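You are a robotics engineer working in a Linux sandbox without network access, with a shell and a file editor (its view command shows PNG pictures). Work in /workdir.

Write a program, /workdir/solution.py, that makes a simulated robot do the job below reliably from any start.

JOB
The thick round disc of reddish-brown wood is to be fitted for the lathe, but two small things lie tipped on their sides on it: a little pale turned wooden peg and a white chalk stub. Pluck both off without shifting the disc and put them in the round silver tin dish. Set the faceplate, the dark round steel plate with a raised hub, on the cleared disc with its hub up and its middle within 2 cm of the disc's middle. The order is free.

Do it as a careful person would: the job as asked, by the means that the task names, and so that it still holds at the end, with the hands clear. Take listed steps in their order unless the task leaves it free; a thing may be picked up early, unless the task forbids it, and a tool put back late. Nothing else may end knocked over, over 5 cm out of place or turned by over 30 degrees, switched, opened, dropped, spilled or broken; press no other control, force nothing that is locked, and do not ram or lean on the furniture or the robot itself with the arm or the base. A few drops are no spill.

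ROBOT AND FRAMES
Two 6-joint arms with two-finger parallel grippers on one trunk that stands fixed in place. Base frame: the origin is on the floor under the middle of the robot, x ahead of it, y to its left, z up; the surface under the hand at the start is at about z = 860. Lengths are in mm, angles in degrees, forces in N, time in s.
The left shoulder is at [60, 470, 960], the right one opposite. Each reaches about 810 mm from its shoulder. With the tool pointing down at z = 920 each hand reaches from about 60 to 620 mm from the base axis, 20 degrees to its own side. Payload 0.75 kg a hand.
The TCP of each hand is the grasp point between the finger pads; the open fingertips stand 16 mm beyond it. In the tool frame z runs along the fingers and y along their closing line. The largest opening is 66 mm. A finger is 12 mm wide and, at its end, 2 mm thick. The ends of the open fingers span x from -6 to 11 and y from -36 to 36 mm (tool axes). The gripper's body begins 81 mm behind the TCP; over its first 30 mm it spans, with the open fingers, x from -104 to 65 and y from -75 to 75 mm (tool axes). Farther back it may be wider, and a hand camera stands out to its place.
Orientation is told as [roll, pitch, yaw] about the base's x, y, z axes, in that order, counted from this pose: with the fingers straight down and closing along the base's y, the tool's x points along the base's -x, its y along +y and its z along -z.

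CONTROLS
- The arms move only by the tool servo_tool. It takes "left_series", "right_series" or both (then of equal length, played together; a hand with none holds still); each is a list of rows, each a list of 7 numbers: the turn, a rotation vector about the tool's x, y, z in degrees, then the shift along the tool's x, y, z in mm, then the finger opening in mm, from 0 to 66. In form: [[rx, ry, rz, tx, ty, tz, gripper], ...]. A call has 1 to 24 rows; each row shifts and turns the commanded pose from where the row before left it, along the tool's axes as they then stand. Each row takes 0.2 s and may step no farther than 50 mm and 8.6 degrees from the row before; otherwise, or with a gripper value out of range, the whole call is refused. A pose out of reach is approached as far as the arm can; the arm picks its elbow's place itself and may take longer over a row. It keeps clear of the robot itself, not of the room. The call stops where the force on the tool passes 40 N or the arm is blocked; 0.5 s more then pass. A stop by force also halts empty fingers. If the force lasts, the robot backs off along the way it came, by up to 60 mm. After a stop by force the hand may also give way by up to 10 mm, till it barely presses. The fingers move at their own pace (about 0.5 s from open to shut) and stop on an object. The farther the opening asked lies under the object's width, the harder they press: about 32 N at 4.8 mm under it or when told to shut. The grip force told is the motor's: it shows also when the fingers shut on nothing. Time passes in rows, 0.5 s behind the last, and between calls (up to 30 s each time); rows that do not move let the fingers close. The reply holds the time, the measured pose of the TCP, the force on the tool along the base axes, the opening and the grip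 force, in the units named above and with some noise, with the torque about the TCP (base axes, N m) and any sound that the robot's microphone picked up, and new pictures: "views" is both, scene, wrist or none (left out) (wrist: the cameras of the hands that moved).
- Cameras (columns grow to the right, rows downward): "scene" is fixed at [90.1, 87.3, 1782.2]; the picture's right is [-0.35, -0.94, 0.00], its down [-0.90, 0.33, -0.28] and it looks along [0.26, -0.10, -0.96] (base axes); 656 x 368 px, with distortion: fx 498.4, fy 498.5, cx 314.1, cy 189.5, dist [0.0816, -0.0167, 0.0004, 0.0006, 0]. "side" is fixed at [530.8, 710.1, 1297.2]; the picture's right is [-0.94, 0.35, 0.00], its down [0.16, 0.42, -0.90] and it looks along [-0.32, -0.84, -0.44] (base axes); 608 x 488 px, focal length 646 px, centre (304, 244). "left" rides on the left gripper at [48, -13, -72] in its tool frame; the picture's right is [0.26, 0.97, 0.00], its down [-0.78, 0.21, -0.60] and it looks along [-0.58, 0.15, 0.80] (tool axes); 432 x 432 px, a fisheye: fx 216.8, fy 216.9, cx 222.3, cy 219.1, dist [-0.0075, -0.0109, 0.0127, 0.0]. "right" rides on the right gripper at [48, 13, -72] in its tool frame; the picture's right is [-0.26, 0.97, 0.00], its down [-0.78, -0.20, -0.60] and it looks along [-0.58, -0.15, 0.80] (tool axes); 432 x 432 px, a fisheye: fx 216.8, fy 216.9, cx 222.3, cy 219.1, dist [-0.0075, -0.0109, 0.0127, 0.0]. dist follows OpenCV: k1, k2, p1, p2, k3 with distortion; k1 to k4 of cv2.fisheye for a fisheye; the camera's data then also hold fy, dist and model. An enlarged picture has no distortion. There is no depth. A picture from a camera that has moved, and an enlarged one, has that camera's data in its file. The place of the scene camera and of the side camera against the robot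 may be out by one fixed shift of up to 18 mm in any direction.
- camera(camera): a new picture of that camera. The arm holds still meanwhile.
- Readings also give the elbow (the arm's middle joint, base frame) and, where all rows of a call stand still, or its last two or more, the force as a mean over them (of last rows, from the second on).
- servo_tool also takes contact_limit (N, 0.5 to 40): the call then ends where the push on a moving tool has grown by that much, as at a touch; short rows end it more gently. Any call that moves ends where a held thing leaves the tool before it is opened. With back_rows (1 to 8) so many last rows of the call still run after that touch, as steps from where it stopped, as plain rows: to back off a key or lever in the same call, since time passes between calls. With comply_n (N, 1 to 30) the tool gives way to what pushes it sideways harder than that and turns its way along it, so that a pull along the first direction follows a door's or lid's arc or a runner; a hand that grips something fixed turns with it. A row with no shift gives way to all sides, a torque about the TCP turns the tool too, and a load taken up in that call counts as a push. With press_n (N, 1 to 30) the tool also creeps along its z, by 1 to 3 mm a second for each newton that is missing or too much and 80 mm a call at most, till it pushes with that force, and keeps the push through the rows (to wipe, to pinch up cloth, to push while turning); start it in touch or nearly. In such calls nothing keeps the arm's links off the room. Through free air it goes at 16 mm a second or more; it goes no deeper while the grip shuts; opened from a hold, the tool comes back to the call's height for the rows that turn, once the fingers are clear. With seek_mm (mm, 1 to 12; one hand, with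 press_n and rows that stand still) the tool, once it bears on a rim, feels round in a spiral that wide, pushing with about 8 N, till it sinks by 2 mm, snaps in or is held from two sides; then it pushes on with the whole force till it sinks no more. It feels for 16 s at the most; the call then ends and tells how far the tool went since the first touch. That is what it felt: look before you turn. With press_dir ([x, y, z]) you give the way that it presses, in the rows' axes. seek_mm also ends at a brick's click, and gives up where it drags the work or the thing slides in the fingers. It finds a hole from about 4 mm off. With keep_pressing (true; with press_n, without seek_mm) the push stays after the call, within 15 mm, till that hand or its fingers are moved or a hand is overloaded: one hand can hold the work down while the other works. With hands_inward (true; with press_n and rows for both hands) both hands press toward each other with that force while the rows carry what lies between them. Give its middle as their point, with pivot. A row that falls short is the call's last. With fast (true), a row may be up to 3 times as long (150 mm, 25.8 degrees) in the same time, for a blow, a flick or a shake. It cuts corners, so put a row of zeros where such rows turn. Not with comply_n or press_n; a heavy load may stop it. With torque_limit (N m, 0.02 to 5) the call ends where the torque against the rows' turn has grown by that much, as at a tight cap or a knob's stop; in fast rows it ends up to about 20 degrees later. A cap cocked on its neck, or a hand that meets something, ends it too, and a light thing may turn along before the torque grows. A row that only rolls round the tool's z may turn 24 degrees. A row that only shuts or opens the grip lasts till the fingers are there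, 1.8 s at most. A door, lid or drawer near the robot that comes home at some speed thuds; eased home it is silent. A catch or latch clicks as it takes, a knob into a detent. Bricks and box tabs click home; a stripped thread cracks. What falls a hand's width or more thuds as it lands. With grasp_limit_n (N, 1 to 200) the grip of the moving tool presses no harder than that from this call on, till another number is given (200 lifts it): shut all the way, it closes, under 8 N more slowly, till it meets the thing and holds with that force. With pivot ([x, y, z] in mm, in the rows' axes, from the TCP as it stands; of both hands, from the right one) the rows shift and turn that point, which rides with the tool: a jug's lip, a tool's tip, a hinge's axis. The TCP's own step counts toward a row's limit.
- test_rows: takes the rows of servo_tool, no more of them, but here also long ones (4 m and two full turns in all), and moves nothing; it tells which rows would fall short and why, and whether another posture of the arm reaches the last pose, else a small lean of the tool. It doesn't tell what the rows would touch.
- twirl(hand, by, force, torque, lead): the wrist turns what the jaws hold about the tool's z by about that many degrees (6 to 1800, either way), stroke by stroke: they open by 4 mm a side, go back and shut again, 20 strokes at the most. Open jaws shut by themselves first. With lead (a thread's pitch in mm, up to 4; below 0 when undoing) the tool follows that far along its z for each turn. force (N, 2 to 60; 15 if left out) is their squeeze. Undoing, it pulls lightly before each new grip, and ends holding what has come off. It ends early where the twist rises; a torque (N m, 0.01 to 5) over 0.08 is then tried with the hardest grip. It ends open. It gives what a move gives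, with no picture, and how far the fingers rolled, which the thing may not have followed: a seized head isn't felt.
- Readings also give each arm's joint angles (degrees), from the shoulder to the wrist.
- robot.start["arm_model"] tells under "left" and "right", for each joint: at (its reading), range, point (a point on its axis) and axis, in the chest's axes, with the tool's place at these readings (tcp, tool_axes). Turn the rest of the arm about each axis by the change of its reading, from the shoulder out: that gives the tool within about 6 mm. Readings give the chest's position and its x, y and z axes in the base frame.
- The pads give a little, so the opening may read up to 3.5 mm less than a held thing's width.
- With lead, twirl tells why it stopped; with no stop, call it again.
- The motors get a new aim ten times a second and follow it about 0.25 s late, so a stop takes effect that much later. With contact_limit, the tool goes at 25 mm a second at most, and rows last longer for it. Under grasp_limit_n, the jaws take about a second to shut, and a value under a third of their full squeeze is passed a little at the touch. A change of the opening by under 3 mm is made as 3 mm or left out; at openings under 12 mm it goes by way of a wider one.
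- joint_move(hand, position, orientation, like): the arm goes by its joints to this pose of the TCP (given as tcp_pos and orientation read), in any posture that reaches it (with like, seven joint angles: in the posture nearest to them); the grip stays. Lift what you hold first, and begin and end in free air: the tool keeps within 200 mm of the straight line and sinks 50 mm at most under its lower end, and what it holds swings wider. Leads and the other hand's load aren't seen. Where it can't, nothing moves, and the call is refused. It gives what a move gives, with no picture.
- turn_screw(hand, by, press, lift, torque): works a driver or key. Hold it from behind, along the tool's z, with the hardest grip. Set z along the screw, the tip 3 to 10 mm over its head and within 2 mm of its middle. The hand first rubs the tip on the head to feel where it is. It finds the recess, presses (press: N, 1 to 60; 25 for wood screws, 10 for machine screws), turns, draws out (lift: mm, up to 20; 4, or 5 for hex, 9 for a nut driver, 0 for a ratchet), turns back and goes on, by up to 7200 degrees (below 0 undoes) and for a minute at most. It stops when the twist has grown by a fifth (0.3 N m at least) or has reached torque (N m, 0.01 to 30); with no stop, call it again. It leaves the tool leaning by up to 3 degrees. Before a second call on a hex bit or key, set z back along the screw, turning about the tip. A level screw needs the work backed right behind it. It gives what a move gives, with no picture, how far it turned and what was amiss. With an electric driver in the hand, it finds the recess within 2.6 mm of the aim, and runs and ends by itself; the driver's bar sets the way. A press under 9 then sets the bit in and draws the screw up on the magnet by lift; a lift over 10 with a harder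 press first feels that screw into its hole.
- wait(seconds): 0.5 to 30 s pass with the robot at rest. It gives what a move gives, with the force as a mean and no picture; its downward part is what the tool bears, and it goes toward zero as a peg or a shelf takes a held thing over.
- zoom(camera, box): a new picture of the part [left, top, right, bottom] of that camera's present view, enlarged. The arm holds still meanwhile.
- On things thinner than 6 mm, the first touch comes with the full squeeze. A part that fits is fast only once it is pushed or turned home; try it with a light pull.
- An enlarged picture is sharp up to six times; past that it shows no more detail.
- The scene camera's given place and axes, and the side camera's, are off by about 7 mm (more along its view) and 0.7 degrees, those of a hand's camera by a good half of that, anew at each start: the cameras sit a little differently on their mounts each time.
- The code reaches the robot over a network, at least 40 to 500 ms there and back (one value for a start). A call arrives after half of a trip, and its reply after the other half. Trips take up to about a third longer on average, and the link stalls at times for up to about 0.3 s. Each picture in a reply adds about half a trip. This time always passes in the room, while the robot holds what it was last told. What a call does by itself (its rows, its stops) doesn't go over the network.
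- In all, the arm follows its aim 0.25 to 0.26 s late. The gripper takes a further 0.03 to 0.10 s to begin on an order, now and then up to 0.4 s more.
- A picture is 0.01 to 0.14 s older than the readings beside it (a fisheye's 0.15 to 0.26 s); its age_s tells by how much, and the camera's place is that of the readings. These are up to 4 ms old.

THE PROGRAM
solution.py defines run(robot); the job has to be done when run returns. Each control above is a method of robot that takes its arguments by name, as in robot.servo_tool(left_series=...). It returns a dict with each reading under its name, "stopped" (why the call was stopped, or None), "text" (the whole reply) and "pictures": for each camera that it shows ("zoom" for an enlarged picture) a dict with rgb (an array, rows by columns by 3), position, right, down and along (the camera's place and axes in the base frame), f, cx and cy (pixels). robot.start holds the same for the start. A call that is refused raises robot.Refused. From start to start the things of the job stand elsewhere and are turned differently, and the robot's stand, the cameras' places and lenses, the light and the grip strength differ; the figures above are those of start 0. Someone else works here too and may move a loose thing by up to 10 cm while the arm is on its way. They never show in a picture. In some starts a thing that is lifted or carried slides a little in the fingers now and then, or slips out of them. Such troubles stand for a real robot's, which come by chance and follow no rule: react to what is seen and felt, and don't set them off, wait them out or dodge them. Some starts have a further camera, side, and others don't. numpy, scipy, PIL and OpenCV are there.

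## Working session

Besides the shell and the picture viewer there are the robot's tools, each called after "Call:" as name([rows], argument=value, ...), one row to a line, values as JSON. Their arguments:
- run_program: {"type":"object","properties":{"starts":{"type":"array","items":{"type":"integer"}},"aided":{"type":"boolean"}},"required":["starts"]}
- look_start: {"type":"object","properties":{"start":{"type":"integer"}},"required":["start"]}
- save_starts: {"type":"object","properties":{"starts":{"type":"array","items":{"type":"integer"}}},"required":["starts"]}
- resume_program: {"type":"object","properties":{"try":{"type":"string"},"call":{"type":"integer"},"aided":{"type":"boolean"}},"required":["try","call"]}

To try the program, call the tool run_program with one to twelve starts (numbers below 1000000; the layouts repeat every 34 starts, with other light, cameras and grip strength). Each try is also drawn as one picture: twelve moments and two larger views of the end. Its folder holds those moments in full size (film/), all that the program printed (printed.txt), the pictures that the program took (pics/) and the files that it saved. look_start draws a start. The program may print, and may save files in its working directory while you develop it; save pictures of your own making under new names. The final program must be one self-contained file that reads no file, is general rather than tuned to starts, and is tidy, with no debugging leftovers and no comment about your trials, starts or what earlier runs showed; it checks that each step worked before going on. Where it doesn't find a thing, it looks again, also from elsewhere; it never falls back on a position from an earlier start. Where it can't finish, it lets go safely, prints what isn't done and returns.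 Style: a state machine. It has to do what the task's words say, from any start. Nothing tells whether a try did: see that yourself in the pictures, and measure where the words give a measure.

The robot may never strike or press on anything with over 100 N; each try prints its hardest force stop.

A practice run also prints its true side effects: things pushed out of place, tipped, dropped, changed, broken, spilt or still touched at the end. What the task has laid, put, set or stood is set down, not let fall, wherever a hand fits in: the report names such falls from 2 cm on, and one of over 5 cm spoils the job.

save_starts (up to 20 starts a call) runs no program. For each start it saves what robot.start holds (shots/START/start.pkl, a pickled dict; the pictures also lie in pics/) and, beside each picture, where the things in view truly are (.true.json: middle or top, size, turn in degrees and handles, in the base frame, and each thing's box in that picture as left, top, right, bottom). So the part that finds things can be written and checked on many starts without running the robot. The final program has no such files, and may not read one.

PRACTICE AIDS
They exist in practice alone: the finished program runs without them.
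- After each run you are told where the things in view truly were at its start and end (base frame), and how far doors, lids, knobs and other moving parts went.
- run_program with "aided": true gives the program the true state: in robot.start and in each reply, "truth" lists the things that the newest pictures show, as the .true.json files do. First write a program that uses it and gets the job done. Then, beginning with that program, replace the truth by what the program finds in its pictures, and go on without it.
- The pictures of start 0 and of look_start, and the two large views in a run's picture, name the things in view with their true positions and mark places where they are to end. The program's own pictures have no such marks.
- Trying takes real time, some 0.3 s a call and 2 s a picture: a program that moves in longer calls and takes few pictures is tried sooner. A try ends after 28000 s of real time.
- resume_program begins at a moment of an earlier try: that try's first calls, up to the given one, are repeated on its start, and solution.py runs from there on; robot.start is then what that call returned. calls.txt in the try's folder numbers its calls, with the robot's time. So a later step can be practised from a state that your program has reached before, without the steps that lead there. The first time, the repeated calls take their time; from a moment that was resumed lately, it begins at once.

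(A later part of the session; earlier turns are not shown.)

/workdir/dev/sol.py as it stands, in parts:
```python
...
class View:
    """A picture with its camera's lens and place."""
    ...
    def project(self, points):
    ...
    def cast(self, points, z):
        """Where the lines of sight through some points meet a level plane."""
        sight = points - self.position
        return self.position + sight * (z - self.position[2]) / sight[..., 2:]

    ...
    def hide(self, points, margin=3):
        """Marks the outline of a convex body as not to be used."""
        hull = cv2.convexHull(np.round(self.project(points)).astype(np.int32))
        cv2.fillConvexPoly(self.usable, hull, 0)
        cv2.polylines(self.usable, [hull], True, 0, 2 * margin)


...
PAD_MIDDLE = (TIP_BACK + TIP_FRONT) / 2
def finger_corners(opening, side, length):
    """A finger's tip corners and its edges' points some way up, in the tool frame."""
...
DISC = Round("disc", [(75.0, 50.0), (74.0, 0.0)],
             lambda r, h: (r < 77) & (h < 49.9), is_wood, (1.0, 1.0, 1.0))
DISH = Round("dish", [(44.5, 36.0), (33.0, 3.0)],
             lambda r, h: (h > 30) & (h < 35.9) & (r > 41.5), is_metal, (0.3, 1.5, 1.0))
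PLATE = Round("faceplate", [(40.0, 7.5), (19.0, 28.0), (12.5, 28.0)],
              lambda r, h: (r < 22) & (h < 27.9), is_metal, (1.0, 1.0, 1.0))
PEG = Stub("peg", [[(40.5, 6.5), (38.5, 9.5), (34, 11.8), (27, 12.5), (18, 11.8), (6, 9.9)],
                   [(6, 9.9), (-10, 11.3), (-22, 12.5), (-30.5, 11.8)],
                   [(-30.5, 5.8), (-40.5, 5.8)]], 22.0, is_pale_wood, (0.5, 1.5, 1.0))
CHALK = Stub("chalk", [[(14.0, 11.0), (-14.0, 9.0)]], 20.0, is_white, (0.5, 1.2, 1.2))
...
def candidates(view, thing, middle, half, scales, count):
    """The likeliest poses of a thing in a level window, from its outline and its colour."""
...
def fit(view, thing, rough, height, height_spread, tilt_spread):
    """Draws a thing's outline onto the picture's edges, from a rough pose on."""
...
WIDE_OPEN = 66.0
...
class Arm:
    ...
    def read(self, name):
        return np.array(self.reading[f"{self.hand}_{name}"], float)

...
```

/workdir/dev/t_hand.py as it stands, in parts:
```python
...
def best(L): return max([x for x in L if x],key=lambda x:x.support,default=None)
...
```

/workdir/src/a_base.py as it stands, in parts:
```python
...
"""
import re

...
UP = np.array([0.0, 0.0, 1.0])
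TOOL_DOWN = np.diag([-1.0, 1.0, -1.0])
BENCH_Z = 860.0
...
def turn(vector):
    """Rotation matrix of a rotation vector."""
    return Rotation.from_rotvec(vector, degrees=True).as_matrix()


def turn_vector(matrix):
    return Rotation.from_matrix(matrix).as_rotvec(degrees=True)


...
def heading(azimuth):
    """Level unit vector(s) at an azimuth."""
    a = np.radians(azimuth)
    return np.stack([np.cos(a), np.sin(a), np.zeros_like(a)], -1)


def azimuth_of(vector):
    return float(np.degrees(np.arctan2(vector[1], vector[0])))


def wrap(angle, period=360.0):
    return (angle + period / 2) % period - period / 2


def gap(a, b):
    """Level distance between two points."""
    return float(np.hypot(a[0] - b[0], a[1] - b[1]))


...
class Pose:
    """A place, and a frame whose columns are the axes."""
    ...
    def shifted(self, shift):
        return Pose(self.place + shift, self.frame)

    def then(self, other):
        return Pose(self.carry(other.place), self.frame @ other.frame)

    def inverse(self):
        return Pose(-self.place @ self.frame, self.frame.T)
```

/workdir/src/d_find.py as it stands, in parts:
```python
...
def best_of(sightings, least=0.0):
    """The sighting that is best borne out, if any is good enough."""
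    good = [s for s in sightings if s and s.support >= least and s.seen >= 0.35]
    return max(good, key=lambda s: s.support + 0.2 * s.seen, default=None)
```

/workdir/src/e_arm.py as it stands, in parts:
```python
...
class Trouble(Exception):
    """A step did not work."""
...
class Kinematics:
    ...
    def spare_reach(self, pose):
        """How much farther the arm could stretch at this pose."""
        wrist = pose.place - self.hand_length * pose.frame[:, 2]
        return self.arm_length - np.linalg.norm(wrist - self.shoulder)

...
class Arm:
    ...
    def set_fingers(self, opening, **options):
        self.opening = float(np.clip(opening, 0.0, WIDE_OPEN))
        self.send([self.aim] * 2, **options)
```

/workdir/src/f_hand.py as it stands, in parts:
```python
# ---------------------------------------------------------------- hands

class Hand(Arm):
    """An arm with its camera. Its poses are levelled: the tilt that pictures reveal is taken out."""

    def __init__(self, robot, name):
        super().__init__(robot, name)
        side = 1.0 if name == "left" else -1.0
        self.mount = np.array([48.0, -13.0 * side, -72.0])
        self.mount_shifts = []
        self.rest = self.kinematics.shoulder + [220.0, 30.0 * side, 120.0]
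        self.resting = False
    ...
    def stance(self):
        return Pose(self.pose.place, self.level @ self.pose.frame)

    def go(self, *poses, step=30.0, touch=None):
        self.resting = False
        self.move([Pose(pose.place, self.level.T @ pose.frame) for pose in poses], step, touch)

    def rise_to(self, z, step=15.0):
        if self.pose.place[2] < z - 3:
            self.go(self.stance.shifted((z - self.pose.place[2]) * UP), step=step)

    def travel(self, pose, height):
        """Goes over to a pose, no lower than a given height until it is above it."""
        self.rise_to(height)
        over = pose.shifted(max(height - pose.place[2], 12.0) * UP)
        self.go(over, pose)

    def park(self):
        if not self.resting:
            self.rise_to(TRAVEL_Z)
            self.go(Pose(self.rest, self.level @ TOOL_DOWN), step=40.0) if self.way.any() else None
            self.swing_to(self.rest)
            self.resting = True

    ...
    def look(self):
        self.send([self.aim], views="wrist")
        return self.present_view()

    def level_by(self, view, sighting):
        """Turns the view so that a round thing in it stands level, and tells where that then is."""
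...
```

```bash
cd /workdir; python3 - <<'EOF'
p='/workdir/src/f_hand.py'; s=open(p).read()
s=s.replace('''            self.go(Pose(self.rest, self.level @ TOOL_DOWN), step=40.0) if self.way.any() else None
''','''            self.go(Pose(self.rest, TOOL_DOWN), step=40.0)
''')
s=s.replace('''# ---------------------------------------------------------------- hands

''','''# ---------------------------------------------------------------- hands

TRAVEL_Z = BENCH_Z + 140


''')
open(p,'w').write(s)
EOF
cat > src/g_plan.py <<'EOF'
# ---------------------------------------------------------------- choosing poses

# Per thing: the point gripped, its height over what lies under the fingertips, the opening on the
# way in, the widths that a good grip reads, the squeeze, and the lean that suits the hand best.
Grip = namedtuple("Grip", "point room opening widths squeeze lean")
GRIPS = {CHALK: Grip(np.zeros(3), 10.0, 50.0, (12.0, 26.0), 20.0, 15.0),
         PEG: Grip(np.array([6.0, 0.0, 0.0]), 12.5, 52.0, (15.0, 27.0), 25.0, 27.0),
         PLATE: Grip(8.0 * UP, 7.5, WIDE_OPEN, (33.0, 45.0), 200.0, 25.0)}
TIP_CLEARANCE = 2.5
SPARE_REACH = 18.0
PEG_SLOPE = 27.0


def tool_frame(azimuth, lean, side_lean=0.0):
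    """Fingers down and leaning toward an azimuth, closing across it, the camera on the near side."""
    return turn(azimuth * UP) @ turn([side_lean, 0, 0]) @ turn([0, -lean, 0]) @ TOOL_DOWN


def facing(frame):
    """The azimuth of a tool frame."""
    return azimuth_of(np.cross(frame[:, 1], UP))


def backed(pose, distance):
    return pose.shifted(-distance * pose.frame[:, 2])


def outward(hand, place):
    return azimuth_of(place - hand.kinematics.shoulder)


def reaches(hand, pose, lift):
    """Whether the hand gets to a pose and to a place above it, its wrist well within its range."""
    spare = [hand.kinematics.spare_reach(pose.shifted(z * UP)) for z in (0.0, lift)]
    twist = wrap(facing(pose.frame) - outward(hand, pose.place))
    return min(spare) > SPARE_REACH and max(spare) < 400 and abs(twist) < 100


def viewing_pose(hand, place, distance=130.0):
    """A pose whose camera has a place well in view, or None."""
    for lean in range(15, 50, 5):
        pose = backed(Pose(place, tool_frame(outward(hand, place), lean)), distance)
        if reaches(hand, pose, 25.0):
            return pose
    return None


def grasp_pose(thing, lying, frame):
    """The tool pose that has the pads at the thing's grip point and the tips just clear."""
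    grip = GRIPS[thing]
    tips = np.array([finger_corners(grip.opening, side, 0)[1:3] for side in (-1, 1)]) @ frame.T
    above = TIP_CLEARANCE - grip.room - tips[..., 2].min()
    depth = -(above + PAD_MIDDLE * frame[2, 0]) / frame[2, 2]
    return Pose(lying.carry(grip.point) - frame @ [PAD_MIDDLE, 0.0, depth], frame)


def grasp_options(hand, thing, lying):
    """Tool frames for taking a thing, each with a cost."""
    radial = outward(hand, lying.place)
    if thing is PLATE:
        azimuths = [(abs(a) / 6, radial / 3 + a) for a in range(-90, 91, 15)]
    else:
        azimuths = [(0.0, lying.azimuth), (0.0, lying.azimuth + 180)]
    for cost, azimuth in azimuths:
        for lean in range(0, 43, 3):
            for side_lean in ([0] if thing is PLATE else [0, 6, -6, 12, -12]):
                yield (cost + abs(lean - GRIPS[thing].lean) + 2 * abs(side_lean),
                       tool_frame(azimuth, lean, side_lean))


def plate_options(hand, load_pose, disc):
    """Tool poses that have the held faceplate level on the middle of the disc, each with a cost."""
    level = load_pose.frame.T
    for off_radial in range(-60, 61, 15):
        frame = turn((outward(hand, disc.place) + off_radial - facing(level)) * UP) @ level
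        yield abs(off_radial) / 6, Pose(disc.place + PLATE.height * UP - frame @ load_pose.place, frame)


def dish_options(hand, thing, load_pose, dish, free_side):
    """Tool poses that have a held stub just over the dish's floor, each with a cost.

    The chalk goes to one side. The peg is longer than the floor is wide: it goes beside the
    chalk on a slope, one end on the floor and the other at the rim.
    """
    axis = load_pose.frame[:, 0] * -np.sign(load_pose.frame[0, 0])
    grip_lean = np.degrees(np.arctan2(axis[2], -axis[0]))
    best_lean, toward_rim = (grip_lean - PEG_SLOPE, 5.0) if thing is PEG else (0.0, 0.0)
    floor = dish.place - (DISH.height - 3.0) * UP
    for azimuth in range(-180, 180, 10):
        across = heading(azimuth + 90.0)
        aside = 1.0 if free_side is None else across @ free_side
        for extra in (0, 6, 12, 18):
            frame = tool_frame(azimuth, best_lean + extra)
            lowest = (thing.points @ (frame @ load_pose.frame).T)[:, 2].min()
            middle = floor + (2.5 - lowest) * UP + 10 * np.sign(aside) * across
            cost = (abs(wrap(azimuth - facing(hand.stance.frame))) / 20 + 60 * (1 - abs(aside))
                    + 2 * extra + abs(best_lean) / 2)
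            yield cost, Pose(middle - toward_rim * heading(float(azimuth)) - frame @ load_pose.place, frame)


EOF
cat > src/h_job.py <<'EOF'
# ---------------------------------------------------------------- the job

class Moved(Trouble):
    """A thing is no longer where it was just seen."""


class Lost(Trouble):
    """A thing is not in the picture."""

    def __init__(self, thing):
        super().__init__(f"the {thing.name} is not where it was expected")
        self.thing = thing


GOALS = {CHALK: DISH, PEG: DISH, PLATE: DISC}
MOST_TROUBLES = 14


class Job:
    """The state machine. Each state is a method that returns the next state."""

    def __init__(self, robot):
        self.robot = robot
        self.hands = [Hand(robot, "right"), Hand(robot, "left")]
        self.hand = self.hands[0]
        self.known = {}
        self.lies_on = {CHALK: DISC, PEG: DISC, PLATE: None, DISC: None, DISH: None}
        self.thing = None
        self.put_pose = None
        self.troubles = 0

    def run(self):
        state = self.survey
        while state:
            try:
                state = state()
            except (Trouble, self.robot.Refused) as trouble:
                print(f"{state.__name__}: {trouble}")
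                self.troubles += 1
                state = self.recover if self.troubles < MOST_TROUBLES else self.give_up

    # ------------------------------------------------------------ seeing

    def origin_height(self, thing):
        """How high over the bench a thing's origin is, on what it lies on."""
        return thing.height + {None: 0.0, DISC: DISC.height, DISH: 3.0}[self.lies_on[thing]]

    def spot_from_afar(self, camera, view, thing):
        """Looks for a round thing in a fixed camera's picture, and makes sure by enlarging it."""
        z = BENCH_Z + self.origin_height(thing)
        rough = candidates(view, thing, np.array([400.0, 30.0, z]), (260, 500), [1.0], 5)
        fitted = [s for s in (fit(view, thing, pose, z, 5, 0.3) for pose in rough) if s]
        for sighting in sorted(fitted, key=lambda s: -s.support)[:3]:
            pixels = view.project(sighting.carry(thing.points) + 0.5 * thing.points)
            box = np.clip([pixels.min(0), pixels.max(0)], 0, view.rgb.shape[1::-1]).astype(int)
            close = View(self.robot.zoom(camera=camera, box=box.ravel().tolist())["pictures"]["zoom"])
            sure = best_of([fit(close, thing, sighting, z, 8, 1.0)], 0.6)
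            if sure:
                return Pose(close.cast(sure.place, z))
        return None

    def sight_round(self, view, thing):
        """Finds a round thing near where it was, and levels hand and view by it."""
        hand, height = self.hand, self.origin_height(thing)
        middle = np.r_[self.known[thing].place[:2], hand.bench + height]
        rough = [Pose(middle)] + candidates(view, thing, middle, 120, np.arange(0.85, 1.16, 0.03), 3)
        sighting = best_of([fit(view, thing, pose, middle[2], 12, 3) for pose in rough], 0.62)
        if not sighting:
            raise Lost(thing)
        self.known[thing] = hand.level_by(view, sighting)
        hand.bench = self.known[thing].place[2] - height
        return sighting

    def sight_stub(self, view, thing):
        """Finds the peg or the chalk on what it lies on."""
        base, z = self.lies_on[thing], self.hand.bench + self.origin_height(thing)
        middle = np.r_[self.known[base or thing].place[:2], z]
        rough = candidates(view, thing, middle, base.radius - 5 if base else 120, [1.0], 4)
        if thing in self.known:
            rough.append(Pose(np.r_[self.known[thing].place[:2], z], self.known[thing].frame))
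        rough += [pose.then(Pose(np.zeros(3), turn(180 * UP))) for pose in rough]
        fitted = [s for s in (fit(view, thing, pose, z, 0.5, 0.5) for pose in rough) if s]
        sighting = best_of([s for s in fitted if not base or gap(s.place, middle) < base.radius], 0.6)
        if not sighting:
            raise Lost(thing)
        self.known[thing] = Pose(sighting.place, turn(sighting.azimuth * UP))
        return sighting

    def sight(self, thing):
        """Takes a picture with the hand at work and notes where the thing now is."""
        view = self.hand.look()
        if self.hand.load:
            self.check_load()
            view.hide(self.hand.stance.then(self.hand.load_pose).carry(self.hand.load.points))
        if isinstance(thing, Round):
            return self.sight_round(view, thing)
        if self.lies_on[thing]:
            self.sight_round(view, self.lies_on[thing])
        return self.sight_stub(view, thing)

    # ------------------------------------------------------------ helpers

    def use(self, hand):
        for other in self.hands:
            if other is not hand:
                other.park()
        self.hand = hand

    def check_load(self):
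        hand = self.hand
        least, most = GRIPS[hand.load].widths
        if not least < hand.width < most:
            raise Trouble(f"the {hand.load.name} is not well held; the fingers read {hand.width:.0f} mm")

    def put_options(self, hand, thing, load_pose):
        """Reachable tool poses for setting a held thing down at its goal, the best first."""
        goal = self.known[GOALS[thing]]
        if thing is PLATE:
            options = plate_options(hand, load_pose, goal)
        else:
            other = PEG if thing is CHALK else CHALK
            taken = self.known[other].place - goal.place if self.lies_on[other] is DISH else None
            free_side = None if taken is None else -heading(azimuth_of(taken))
            options = dish_options(hand, thing, load_pose, goal, free_side)
        return sorted((o for o in options if reaches(hand, o[1], 60.0)), key=lambda o: o[0])

    def plan_grasp(self, thing):
        """The hand and tool frame that take a thing best and can also set it down."""
        lying = self.known[thing]
        options = [(cost, hand, frame) for hand in self.hands
                   for cost, frame in grasp_options(hand, thing, lying)]
        for _, hand, frame in sorted(options, key=lambda o: o[0]):
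            pose = grasp_pose(thing, lying, frame)
            if reaches(hand, pose, 50.0) and self.put_options(hand, thing, pose.inverse().then(lying)):
                return hand, frame
        raise Trouble(f"neither hand can take the {thing.name} to its place")

    # ------------------------------------------------------------ states

    def survey(self):
        for hand in self.hands:
            hand.park()
        for camera in ("scene", "side"):
            missing = [thing for thing in (DISC, DISH, PLATE) if thing not in self.known]
            if missing and camera in self.robot.start["pictures"]:
                view = View(self.robot.camera(camera=camera)["pictures"][camera])
                for thing in missing:
                    pose = self.spot_from_afar(camera, view, thing)
                    if pose:
                        self.known[thing] = pose
        if any(thing not in self.known for thing in (DISC, DISH, PLATE)):
            raise Trouble("not all found")
        return self.choose

    def choose(self):
        left = [thing for thing, goal in GOALS.items() if self.lies_on[thing] is not goal]
        if not left:
            return self.finish
        self.thing = left[0]
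        return self.find

    def find(self):
        thing = self.thing
        place = self.known.get(thing, self.known.get(self.lies_on[thing])).place
        hand = self.plan_grasp(thing)[0] if thing in self.known else self.hands[0]
        pose = viewing_pose(hand, place)
        self.use(hand)
        hand.opening = WIDE_OPEN
        hand.travel(pose, TRAVEL_Z)
        self.sight(thing)
        return self.reach

    def reach(self):
        thing = self.thing
        hand, frame = self.plan_grasp(thing)
        if hand is not self.hand:
            return self.find
        offset = facing(frame) - self.known[thing].azimuth

        def goal():
            twist = 0.0 if thing is PLATE else wrap(self.known[thing].azimuth + offset - facing(frame), 180)
            return grasp_pose(thing, self.known[thing], turn(twist * UP) @ frame)

        hand.opening = GRIPS[thing].opening
        hand.travel(backed(goal(), 75.0), 0.0)
        for standoff in (75.0, 32.0):
            pose = goal()
            if standoff < 75:
                hand.go(backed(pose, standoff), step=12.0)
            self.sight(thing)
            if np.linalg.norm(goal().place - pose.place) > 5 + standoff / 3:
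                raise Moved(f"the {thing.name} has moved")
        hand.go(backed(goal(), 10.0), step=8.0)
        hand.go(goal(), step=4.0, touch=10.0)
        self.sight(thing)
        print("grasp err", goal().place - hand.pose.place)
        return self.grasp

    def grasp(self):
        hand, thing = self.hand, self.thing
        hand.set_fingers(0.0, grasp_limit_n=GRIPS[thing].squeeze)
        held = hand.stance.inverse().then(self.known[thing])
        hand.load, hand.load_pose = thing, held.shifted([0.0, -held.carry(GRIPS[thing].point)[1], 0.0])
        self.check_load()
        return self.carry

    def carry(self):
        hand, thing = self.hand, self.thing
        goal = GOALS[thing]
        options = self.put_options(hand, thing, hand.load_pose)
        if not options:
            raise Trouble(f"the {goal.name} is out of reach")
        self.put_pose = options[0][1].shifted(-self.known[goal].place)
        clear = hand.bench + DISC.height + (38.0 if thing is CHALK else 28.0)
        hand.rise_to(hand.pose.place[2] + clear - hand.stance.then(hand.load_pose).carry(thing.points)[:, 2].min())
        self.check_load()
        pose = self.put_pose.shifted(self.known[goal].place)
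        over = pose.shifted((clear - pose.then(hand.load_pose).carry(thing.points)[:, 2].min()) * UP)
        hand.go(over, step=20.0)
        self.sight(goal)
        if gap(self.put_pose.place + self.known[goal].place, pose.place) > 40:
            return self.carry
        return self.lower

    def lower(self):
        hand, thing = self.hand, self.thing
        goal = GOALS[thing]
        pose = self.put_pose.shifted(self.known[goal].place)
        hand.go(pose.shifted((14.0 if thing is PLATE else 42.0) * UP), step=10.0)
        self.sight(goal)
        if gap(self.put_pose.place + self.known[goal].place, pose.place) > 15:
            raise Moved(f"the {goal.name} has moved")
        pose = self.put_pose.shifted(self.known[goal].place)
        if thing is not PLATE:
            hand.go(pose.shifted(14.0 * UP), step=8.0)
        try:
            hand.go(pose.shifted((-4.0 if thing is PLATE else 0.0) * UP), step=4.0, touch=6.0)
        except Stopped:
            if hand.pose.place[2] > pose.place[2] + 10:
                raise
        print("put err", pose.place - hand.pose.place)
        return self.release

    def release(self):
        hand, thing = self.hand, self.thing
        self.check_load()
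        self.known[thing] = hand.stance.then(hand.load_pose)
        self.lies_on[thing] = GOALS[thing]
        hand.load = None
        hand.set_fingers(hand.width + {CHALK: 10.0, PEG: 16.0, PLATE: 25.0}[thing])
        hand.go(backed(hand.stance, 45.0), step=8.0)
        hand.opening = WIDE_OPEN
        hand.go(backed(hand.stance, 35.0))
        self.sight(GOALS[thing])
        return self.choose

    def recover(self):
        return self.give_up

    def give_up(self):
        print("Not done:", [thing.name for thing, goal in GOALS.items() if self.lies_on[thing] is not goal])
        self.hand.look()
        self.robot.camera(camera="scene")
        return None

    def finish(self):
        for hand in self.hands:
            hand.park()
        return None


def run(robot):
    Job(robot).run()
EOF
sed -i 's/^import re$/import re\nfrom collections import namedtuple/' src/a_base.py
cat > dev/x_wrap.py <<'EOF'


# ======== development logging only ========
import pickle, time, copy
np.set_printoptions(suppress=True,precision=1,linewidth=200)
_LOG=[]; _OUT=[]
_NAMES={'cherry bowl blank':'disc','tin dish':'dish','lathe faceplate':'faceplate','small turned peg':'peg','chalk stub':'chalk'}
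_T={}
_print=print
def print(*a):
    _print(*a); _OUT.append(' '.join(str(x) for x in a))
def _note(*a): _OUT.append('  '+' '.join(str(x) for x in a))
class _Robot:
    def __init__(s,r): s.r=r; s.start=r.start; s.Refused=r.Refused; s.n=0; s.see(r.start)
    def see(s,rep):
        for t in rep.get('truth') or []:
            n=_NAMES.get(t['name'])
            if n and 'centre' in t:
                c=np.array(t['centre'])
                if n in _T and np.linalg.norm(_T[n]-c)>2 and not (_JOB and _JOB[0].hand.load and _JOB[0].hand.load.name==n): _note('TRUE',n,_T[n],'->',c,t.get('yaw'))
                _T[n]=c
    def __getattr__(s,k):
        f=getattr(s.r,k)
        def g(**kw):
            rep=f(**kw); s.n+=1; s.see(rep)
            if rep.get('stopped'): _note('call',s.n,'STOP',rep['stopped'][:150])
            return rep
        return g
_JOB=[]
def _wrap(cls,name,after=None,before=None):
    f=getattr(cls,name)
    def g(self,*a,**k):
        if before: before(self,*a)
        r=f(self,*a,**k)
        if after: after(self,r,*a)
        return r
    g.__name__=name; setattr(cls,name,g)
def _look(h,v):
    j=_JOB[0]
    _LOG.append(dict(call=j.robot.n,hand=h.name,pic=h.reading['pictures'][h.name],position=v.position.copy(),axes=v.axes.copy(),usable=v.usable.copy(),stance=(h.stance.place,h.stance.frame),width=h.width,bench=h.bench,
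        load=h.load and h.load.name,load_pose=h.load and (h.load_pose.place,h.load_pose.frame),known={t.name:(p.place,p.frame) for t,p in j.known.items()},lies_on={t.name:b and b.name for t,b in j.lies_on.items()},truth=h.reading.get('truth'),state=j.state_name))
_wrap(Hand,'look',_look)
def _sr(j,s,v,t): _note(j.robot.n,'see',t.name,f'{s.support:.2f}/{s.seen:.2f}',j.known[t].place,'d',(j.known[t].place-_T[t.name])[:2] if t.name in _T else '',f'bench {j.hand.bench:.1f} w {j.hand.width:.1f}','lv',turn_vector(j.hand.level)[:2],f'az {j.known[t].azimuth:.0f}')
_wrap(Job,'sight_round',_sr); _wrap(Job,'sight_stub',_sr)
for _n in 'survey choose find search sweep reach grasp lift carry lower release confirm review recover give_up finish'.split():
    def _b(j,_n=_n): j.state_name=_n; _OUT.append(f"[{j.robot.n}] {_n} {j.thing and j.thing.name} {j.hand.name} t={j.hand.reading['clock']:.0f} w={j.hand.width:.1f}")
    if hasattr(Job,_n): _wrap(Job,_n,before=_b)
def run(robot):
    try:
        j=Job(_Robot(robot)); _JOB.append(j); j.run()
    finally:
        pickle.dump(_LOG,open('log.pkl','wb')); open('trace.txt','w').write('\n'.join(_OUT)+'\n')
EOF
cat > dev/build.sh <<'EOF'
cd /workdir; cat src/[a-z]_*.py > dev/sol.py
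[ "$1" = install ] && cp dev/sol.py solution.py
[ "$1" = dev ] && cat dev/sol.py dev/x_wrap.py > solution.py
python3 -c "import sys; sys.path.insert(0,'dev'); import sol"
EOF
sh dev/build.sh dev
```

```text
(no output)
```

Call:
run_program(starts=[0], aided=true)

```text
start 0: the program ran to its end; ended at 122 s after 82 calls; force stops 0; side effects: none; picture: runs/010_start0/film.png
truly, at the start (base frame, mm): small turned peg middle [400.0, -51.0, 922.0], turned -90.0 degrees; tin dish middle [324.0, -197.0, 878.0], turned 4.0 degrees; chalk stub middle [335.0, -50.0, 920.0], turned -90.0 degrees; lathe faceplate middle [458.0, 252.0, 874.0], turned 26.0 degrees; cherry bowl blank middle [370.0, -50.0, 885.0], turned -90.0 degrees; maple blank middle [600.0, -130.0, 880.0], turned 2.0 degrees; cherry blank middle [605.0, -205.0, 880.0], turned -3.0 degrees; pencil middle [600.0, -280.0, 864.0], turned -5.0 degrees; speed dial middle [532.0, 344.0, 967.0], turned to 0.0 degrees (shut 0.0, open 270.0); lathe switch middle [537.0, 392.0, 965.0], turned to -16.0 degrees (shut -16.0, open 16.0); sliding caliper middle [564.0, -430.0, 863.0], turned 90.0 degrees
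truly, at the end (base frame, mm): small turned peg middle [333.0, -204.0, 888.0], turned -93.0 degrees; tin dish middle [324.0, -197.0, 878.0], turned 4.0 degrees; chalk stub middle [311.0, -203.0, 874.0], turned -83.0 degrees; lathe faceplate middle [371.0, -52.0, 924.0], turned -25.0 degrees; cherry bowl blank middle [370.0, -50.0, 885.0], turned -90.0 degrees; lathe switch middle [537.0, 392.0, 965.0], turned to -16.0 degrees (shut -16.0, open 16.0); speed dial middle [532.0, 344.0, 967.0], turned to 0.0 degrees (shut 0.0, open 270.0); clump of shavings before the tailstock middle [558.0, 528.0, 869.0], turned -90.0 degrees; caliper slider middle [556.0, -491.0, 864.0], slid to -0.0 (shut 0.0, open 120.0); sliding caliper middle [564.0, -430.0, 863.0], turned 90.0 degrees; tailstock screw handwheel middle [649.0, 460.0, 1129.0], turned to -0.0 degrees (shut 0.0, open 360.0); half-inch copper pipe middle [615.0, -445.0, 868.0], turned -89.0 degrees; pencil middle [600.0, -280.0, 864.0], turned -5.0 degrees
truly, parts that move: speed dial turns from 0 (shut) to 270 (open) degrees: 0 at the start, 0 to 0 on the way, 0 at the end; lathe switch turns from -16 (shut) to 16 (open) degrees: -16 at the start, -16 to -16 on the way, -16 at the end; caliper slider slides from 0 (shut) to 120 (open) mm: -0 at the start, -0 to -0 on the way, -0 at the end; tailstock screw handwheel turns from 0 (shut) to 360 (open) degrees: -0 at the start, -0 to -0 on the way, -0 at the end; tailstock slides from 0 (shut) to 200 (open) mm: 0 at the start, 0 to 0 on the way, 0 at the end; tool rest base slides from 0 (shut) to 30 (open) mm: 0 at the start, 0 to 0 on the way, 0 at the end; tool rest post lever turns from 0 (shut) to 70 (open) degrees: 0 at the start, 0 to 0 on the way, 0 at the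 end; tool rest turns from -60 (shut) to 60 (open) degrees: -0 at the start, -0 to -0 on the way, -0 at the end
grasp err [ 0.6 -0.9  0.1]
put err [-1.5  1.6 -1.3]
grasp err [-1.  -1.6 -0.9]
put err [ 0.4  0.6 -4. ]
grasp err [-1.9 -0.7 -1. ]
put err [-0.9  1.9  1.1]
```

```bash
cd /workdir; cat runs/010_start0/trace.txt
```

```text
[0] survey None right t=0 w=65.9
[8] choose None right t=4 w=65.9
[8] find chalk right t=4 w=65.9
  10 see disc 0.91/0.83 [370.5 -46.7 911.4] d [0.5 3.3] bench 861.4 w 65.9 lv [-1.4 -0.1] az 0
  10 see chalk 0.90/0.90 [335.6 -46.9 922.3] d [0.6 3.1] bench 861.4 w 65.9 lv [-1.4 -0.1] az 89
[10] reach chalk right t=13 w=65.9
  12 see disc 0.97/0.86 [369.1 -47.3 911. ] d [-0.9  2.7] bench 861.0 w 49.9 lv [-1.1  0.1] az 0
  12 see chalk 0.90/0.90 [334.4 -47.2 921.9] d [-0.6  2.8] bench 861.0 w 49.9 lv [-1.1  0.1] az 89
  14 see disc 0.91/0.74 [368.  -47.5 910.3] d [-2.   2.5] bench 860.3 w 49.9 lv [-1.4  0.7] az 0
  14 see chalk 0.90/0.90 [333.5 -47.6 921.3] d [-1.5  2.4] bench 860.3 w 49.9 lv [-1.4  0.7] az 87
  18 see disc 0.98/0.64 [368.3 -47.1 910.3] d [-1.7  2.9] bench 860.3 w 49.9 lv [-1.4  0.7] az 0
  18 see chalk 0.92/0.92 [333.7 -48.1 921.4] d [-1.3  1.9] bench 860.3 w 49.9 lv [-1.4  0.7] az 87
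grasp err [ 0.6 -0.9  0.1]
[18] grasp chalk right t=24 w=49.9
[19] carry chalk right t=27 w=19.0
  22 see dish 1.00/0.58 [ 321.  -195.5  897.2] d [-3.   1.5] bench 861.2 w 19.0 lv [-2.   1.6] az 0
[22] lower chalk right t=31 w=19.0
  24 see dish 0.87/0.61 [ 321.2 -194.7  895.9] d [-2.8  2.3] bench 859.9 w 19.0 lv [-2.   1.5] az 0
put err [-1.5  1.6 -1.3]
[27] release chalk right t=38 w=19.0
  TRUE chalk [ 314. -198.  880.] -> [ 315. -201.  874.] -88.0
  31 see dish 0.95/0.94 [ 321.  -195.4  897. ] d [-3.   1.6] bench 861.0 w 65.9 lv [-1.8  1.3] az 0
[31] choose chalk right t=43 w=65.9
[31] find peg right t=43 w=65.9
  34 see disc 0.94/0.92 [369.4 -46.6 911.8] d [-0.6  3.4] bench 861.8 w 65.9 lv [-1.2  0.1] az 0
  34 see peg 0.96/0.96 [399.2 -46.5 924.2] d [-0.8  4.5] bench 861.8 w 65.9 lv [-1.2  0.1] az 89
[34] reach peg right t=48 w=65.9
  36 see disc 0.97/0.90 [369.9 -46.9 910.6] d [-0.1  3.1] bench 860.6 w 51.2 lv [-1.1  0.2] az 0
  36 see peg 0.92/0.92 [400.3 -47.1 923.1] d [0.3 3.9] bench 860.6 w 51.2 lv [-1.1  0.2] az 88
  38 see disc 0.93/0.58 [369.6 -46.6 911.4] d [-0.4  3.4] bench 861.4 w 51.2 lv [-0.7  0.1] az 0
  38 see peg 0.83/0.83 [399.8 -47.1 924.1] d [-0.2  3.9] bench 861.4 w 51.2 lv [-0.7  0.1] az 88
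  42 see disc 0.79/0.36 [369.4 -46.  911.6] d [-0.6  4. ] bench 861.6 w 51.2 lv [-0.4  0. ] az 0
  42 see peg 0.91/0.91 [399.5 -47.2 924.3] d [-0.5  3.8] bench 861.6 w 51.2 lv [-0.4  0. ] az 88
grasp err [-1.  -1.6 -0.9]
[42] grasp peg right t=59 w=51.2
[43] carry peg right t=61 w=23.5
  46 see dish 1.00/0.36 [ 322.2 -194.5  897.6] d [-1.8  2.5] bench 861.6 w 23.5 lv [-1.4  0.8] az 0
[46] lower peg right t=66 w=23.5
  48 see dish 1.00/0.38 [ 321.9 -194.5  895.6] d [-2.1  2.5] bench 859.6 w 23.5 lv [-2.1  1. ] az 0
  TRUE chalk [ 315. -201.  874.] -> [ 311. -203.  874.] -84.0
  call 51 STOP stopped in row 4 (right hand): the force on the tool changed by as much as was asked; the commanded pose now lies on the row's line, as far along as t
put err [ 0.4  0.6 -4. ]
[51] release peg right t=73 w=23.5
  TRUE peg [ 333. -205.  895.] -> [ 333. -204.  888.] -93.0
  55 see dish 0.75/0.88 [ 321.2 -195.2  898. ] d [-2.8  1.8] bench 862.0 w 65.9 lv [-1.7  1.1] az 0
[55] choose peg right t=79 w=65.9
[55] find faceplate right t=79 w=65.9
  60 see faceplate 0.89/0.94 [457.3 256.4 868.8] d [-0.7  4.4] bench 861.3 w 65.9 lv [-0.1 -3.6] az 0
[60] reach faceplate left t=89 w=65.9
  62 see faceplate 0.77/0.97 [460.7 258.7 865.8] d [2.7 6.7] bench 858.3 w 65.9 lv [ 0.3 -4.1] az 0
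  64 see faceplate 0.82/0.82 [460.5 258.3 865.5] d [2.5 6.3] bench 858.0 w 65.9 lv [ 0.5 -4.4] az 0
  68 see faceplate 0.95/0.63 [459.8 258.2 865. ] d [1.8 6.2] bench 857.5 w 65.9 lv [ 0.7 -4.1] az 0
grasp err [-1.9 -0.7 -1. ]
[68] grasp faceplate left t=99 w=65.9
[69] carry faceplate left t=101 w=35.8
  72 see disc 0.92/0.61 [374.  -42.8 911.9] d [4.  7.2] bench 861.9 w 35.8 lv [-0.3 -3.3] az 0
[72] lower faceplate left t=108 w=35.8
  74 see disc 1.00/0.62 [374.2 -43.1 912. ] d [4.2 6.9] bench 862.0 w 35.8 lv [-0.3 -3.3] az 0
  call 76 STOP stopped in row 5 (left hand): the force on the tool changed by as much as was asked; the commanded pose now lies on the row's line, as far along as th
put err [-0.9  1.9  1.1]
[76] release faceplate left t=112 w=35.8
  80 see disc 0.96/0.96 [375.4 -41.6 912.4] d [5.4 8.4] bench 862.4 w 65.9 lv [-0.3 -3.7] az 0
[80] choose faceplate left t=117 w=65.9
[80] finish faceplate left t=117 w=65.9
```

View /workdir/runs/010_start0/film.png

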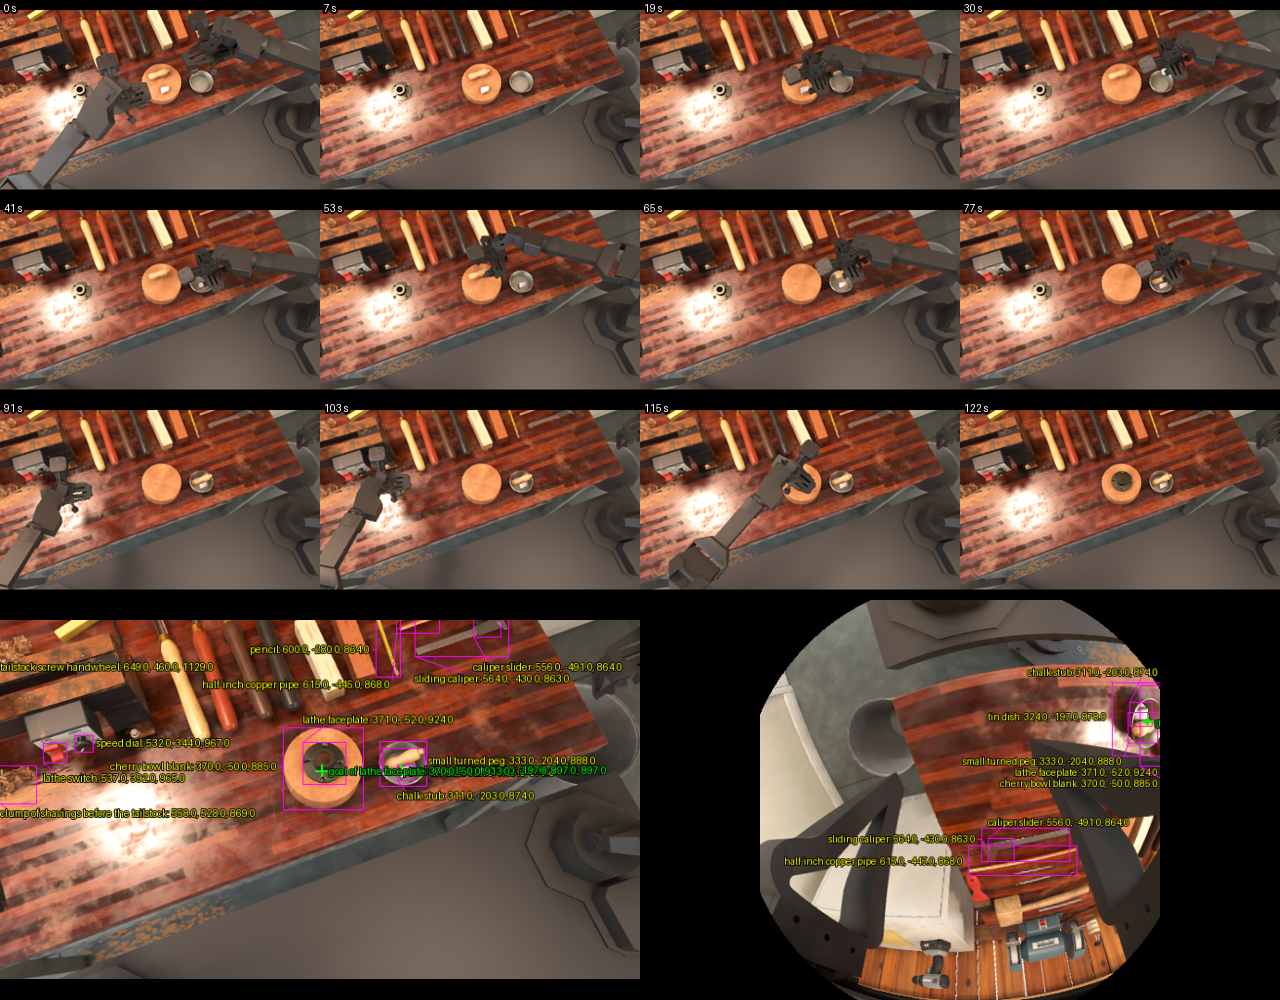

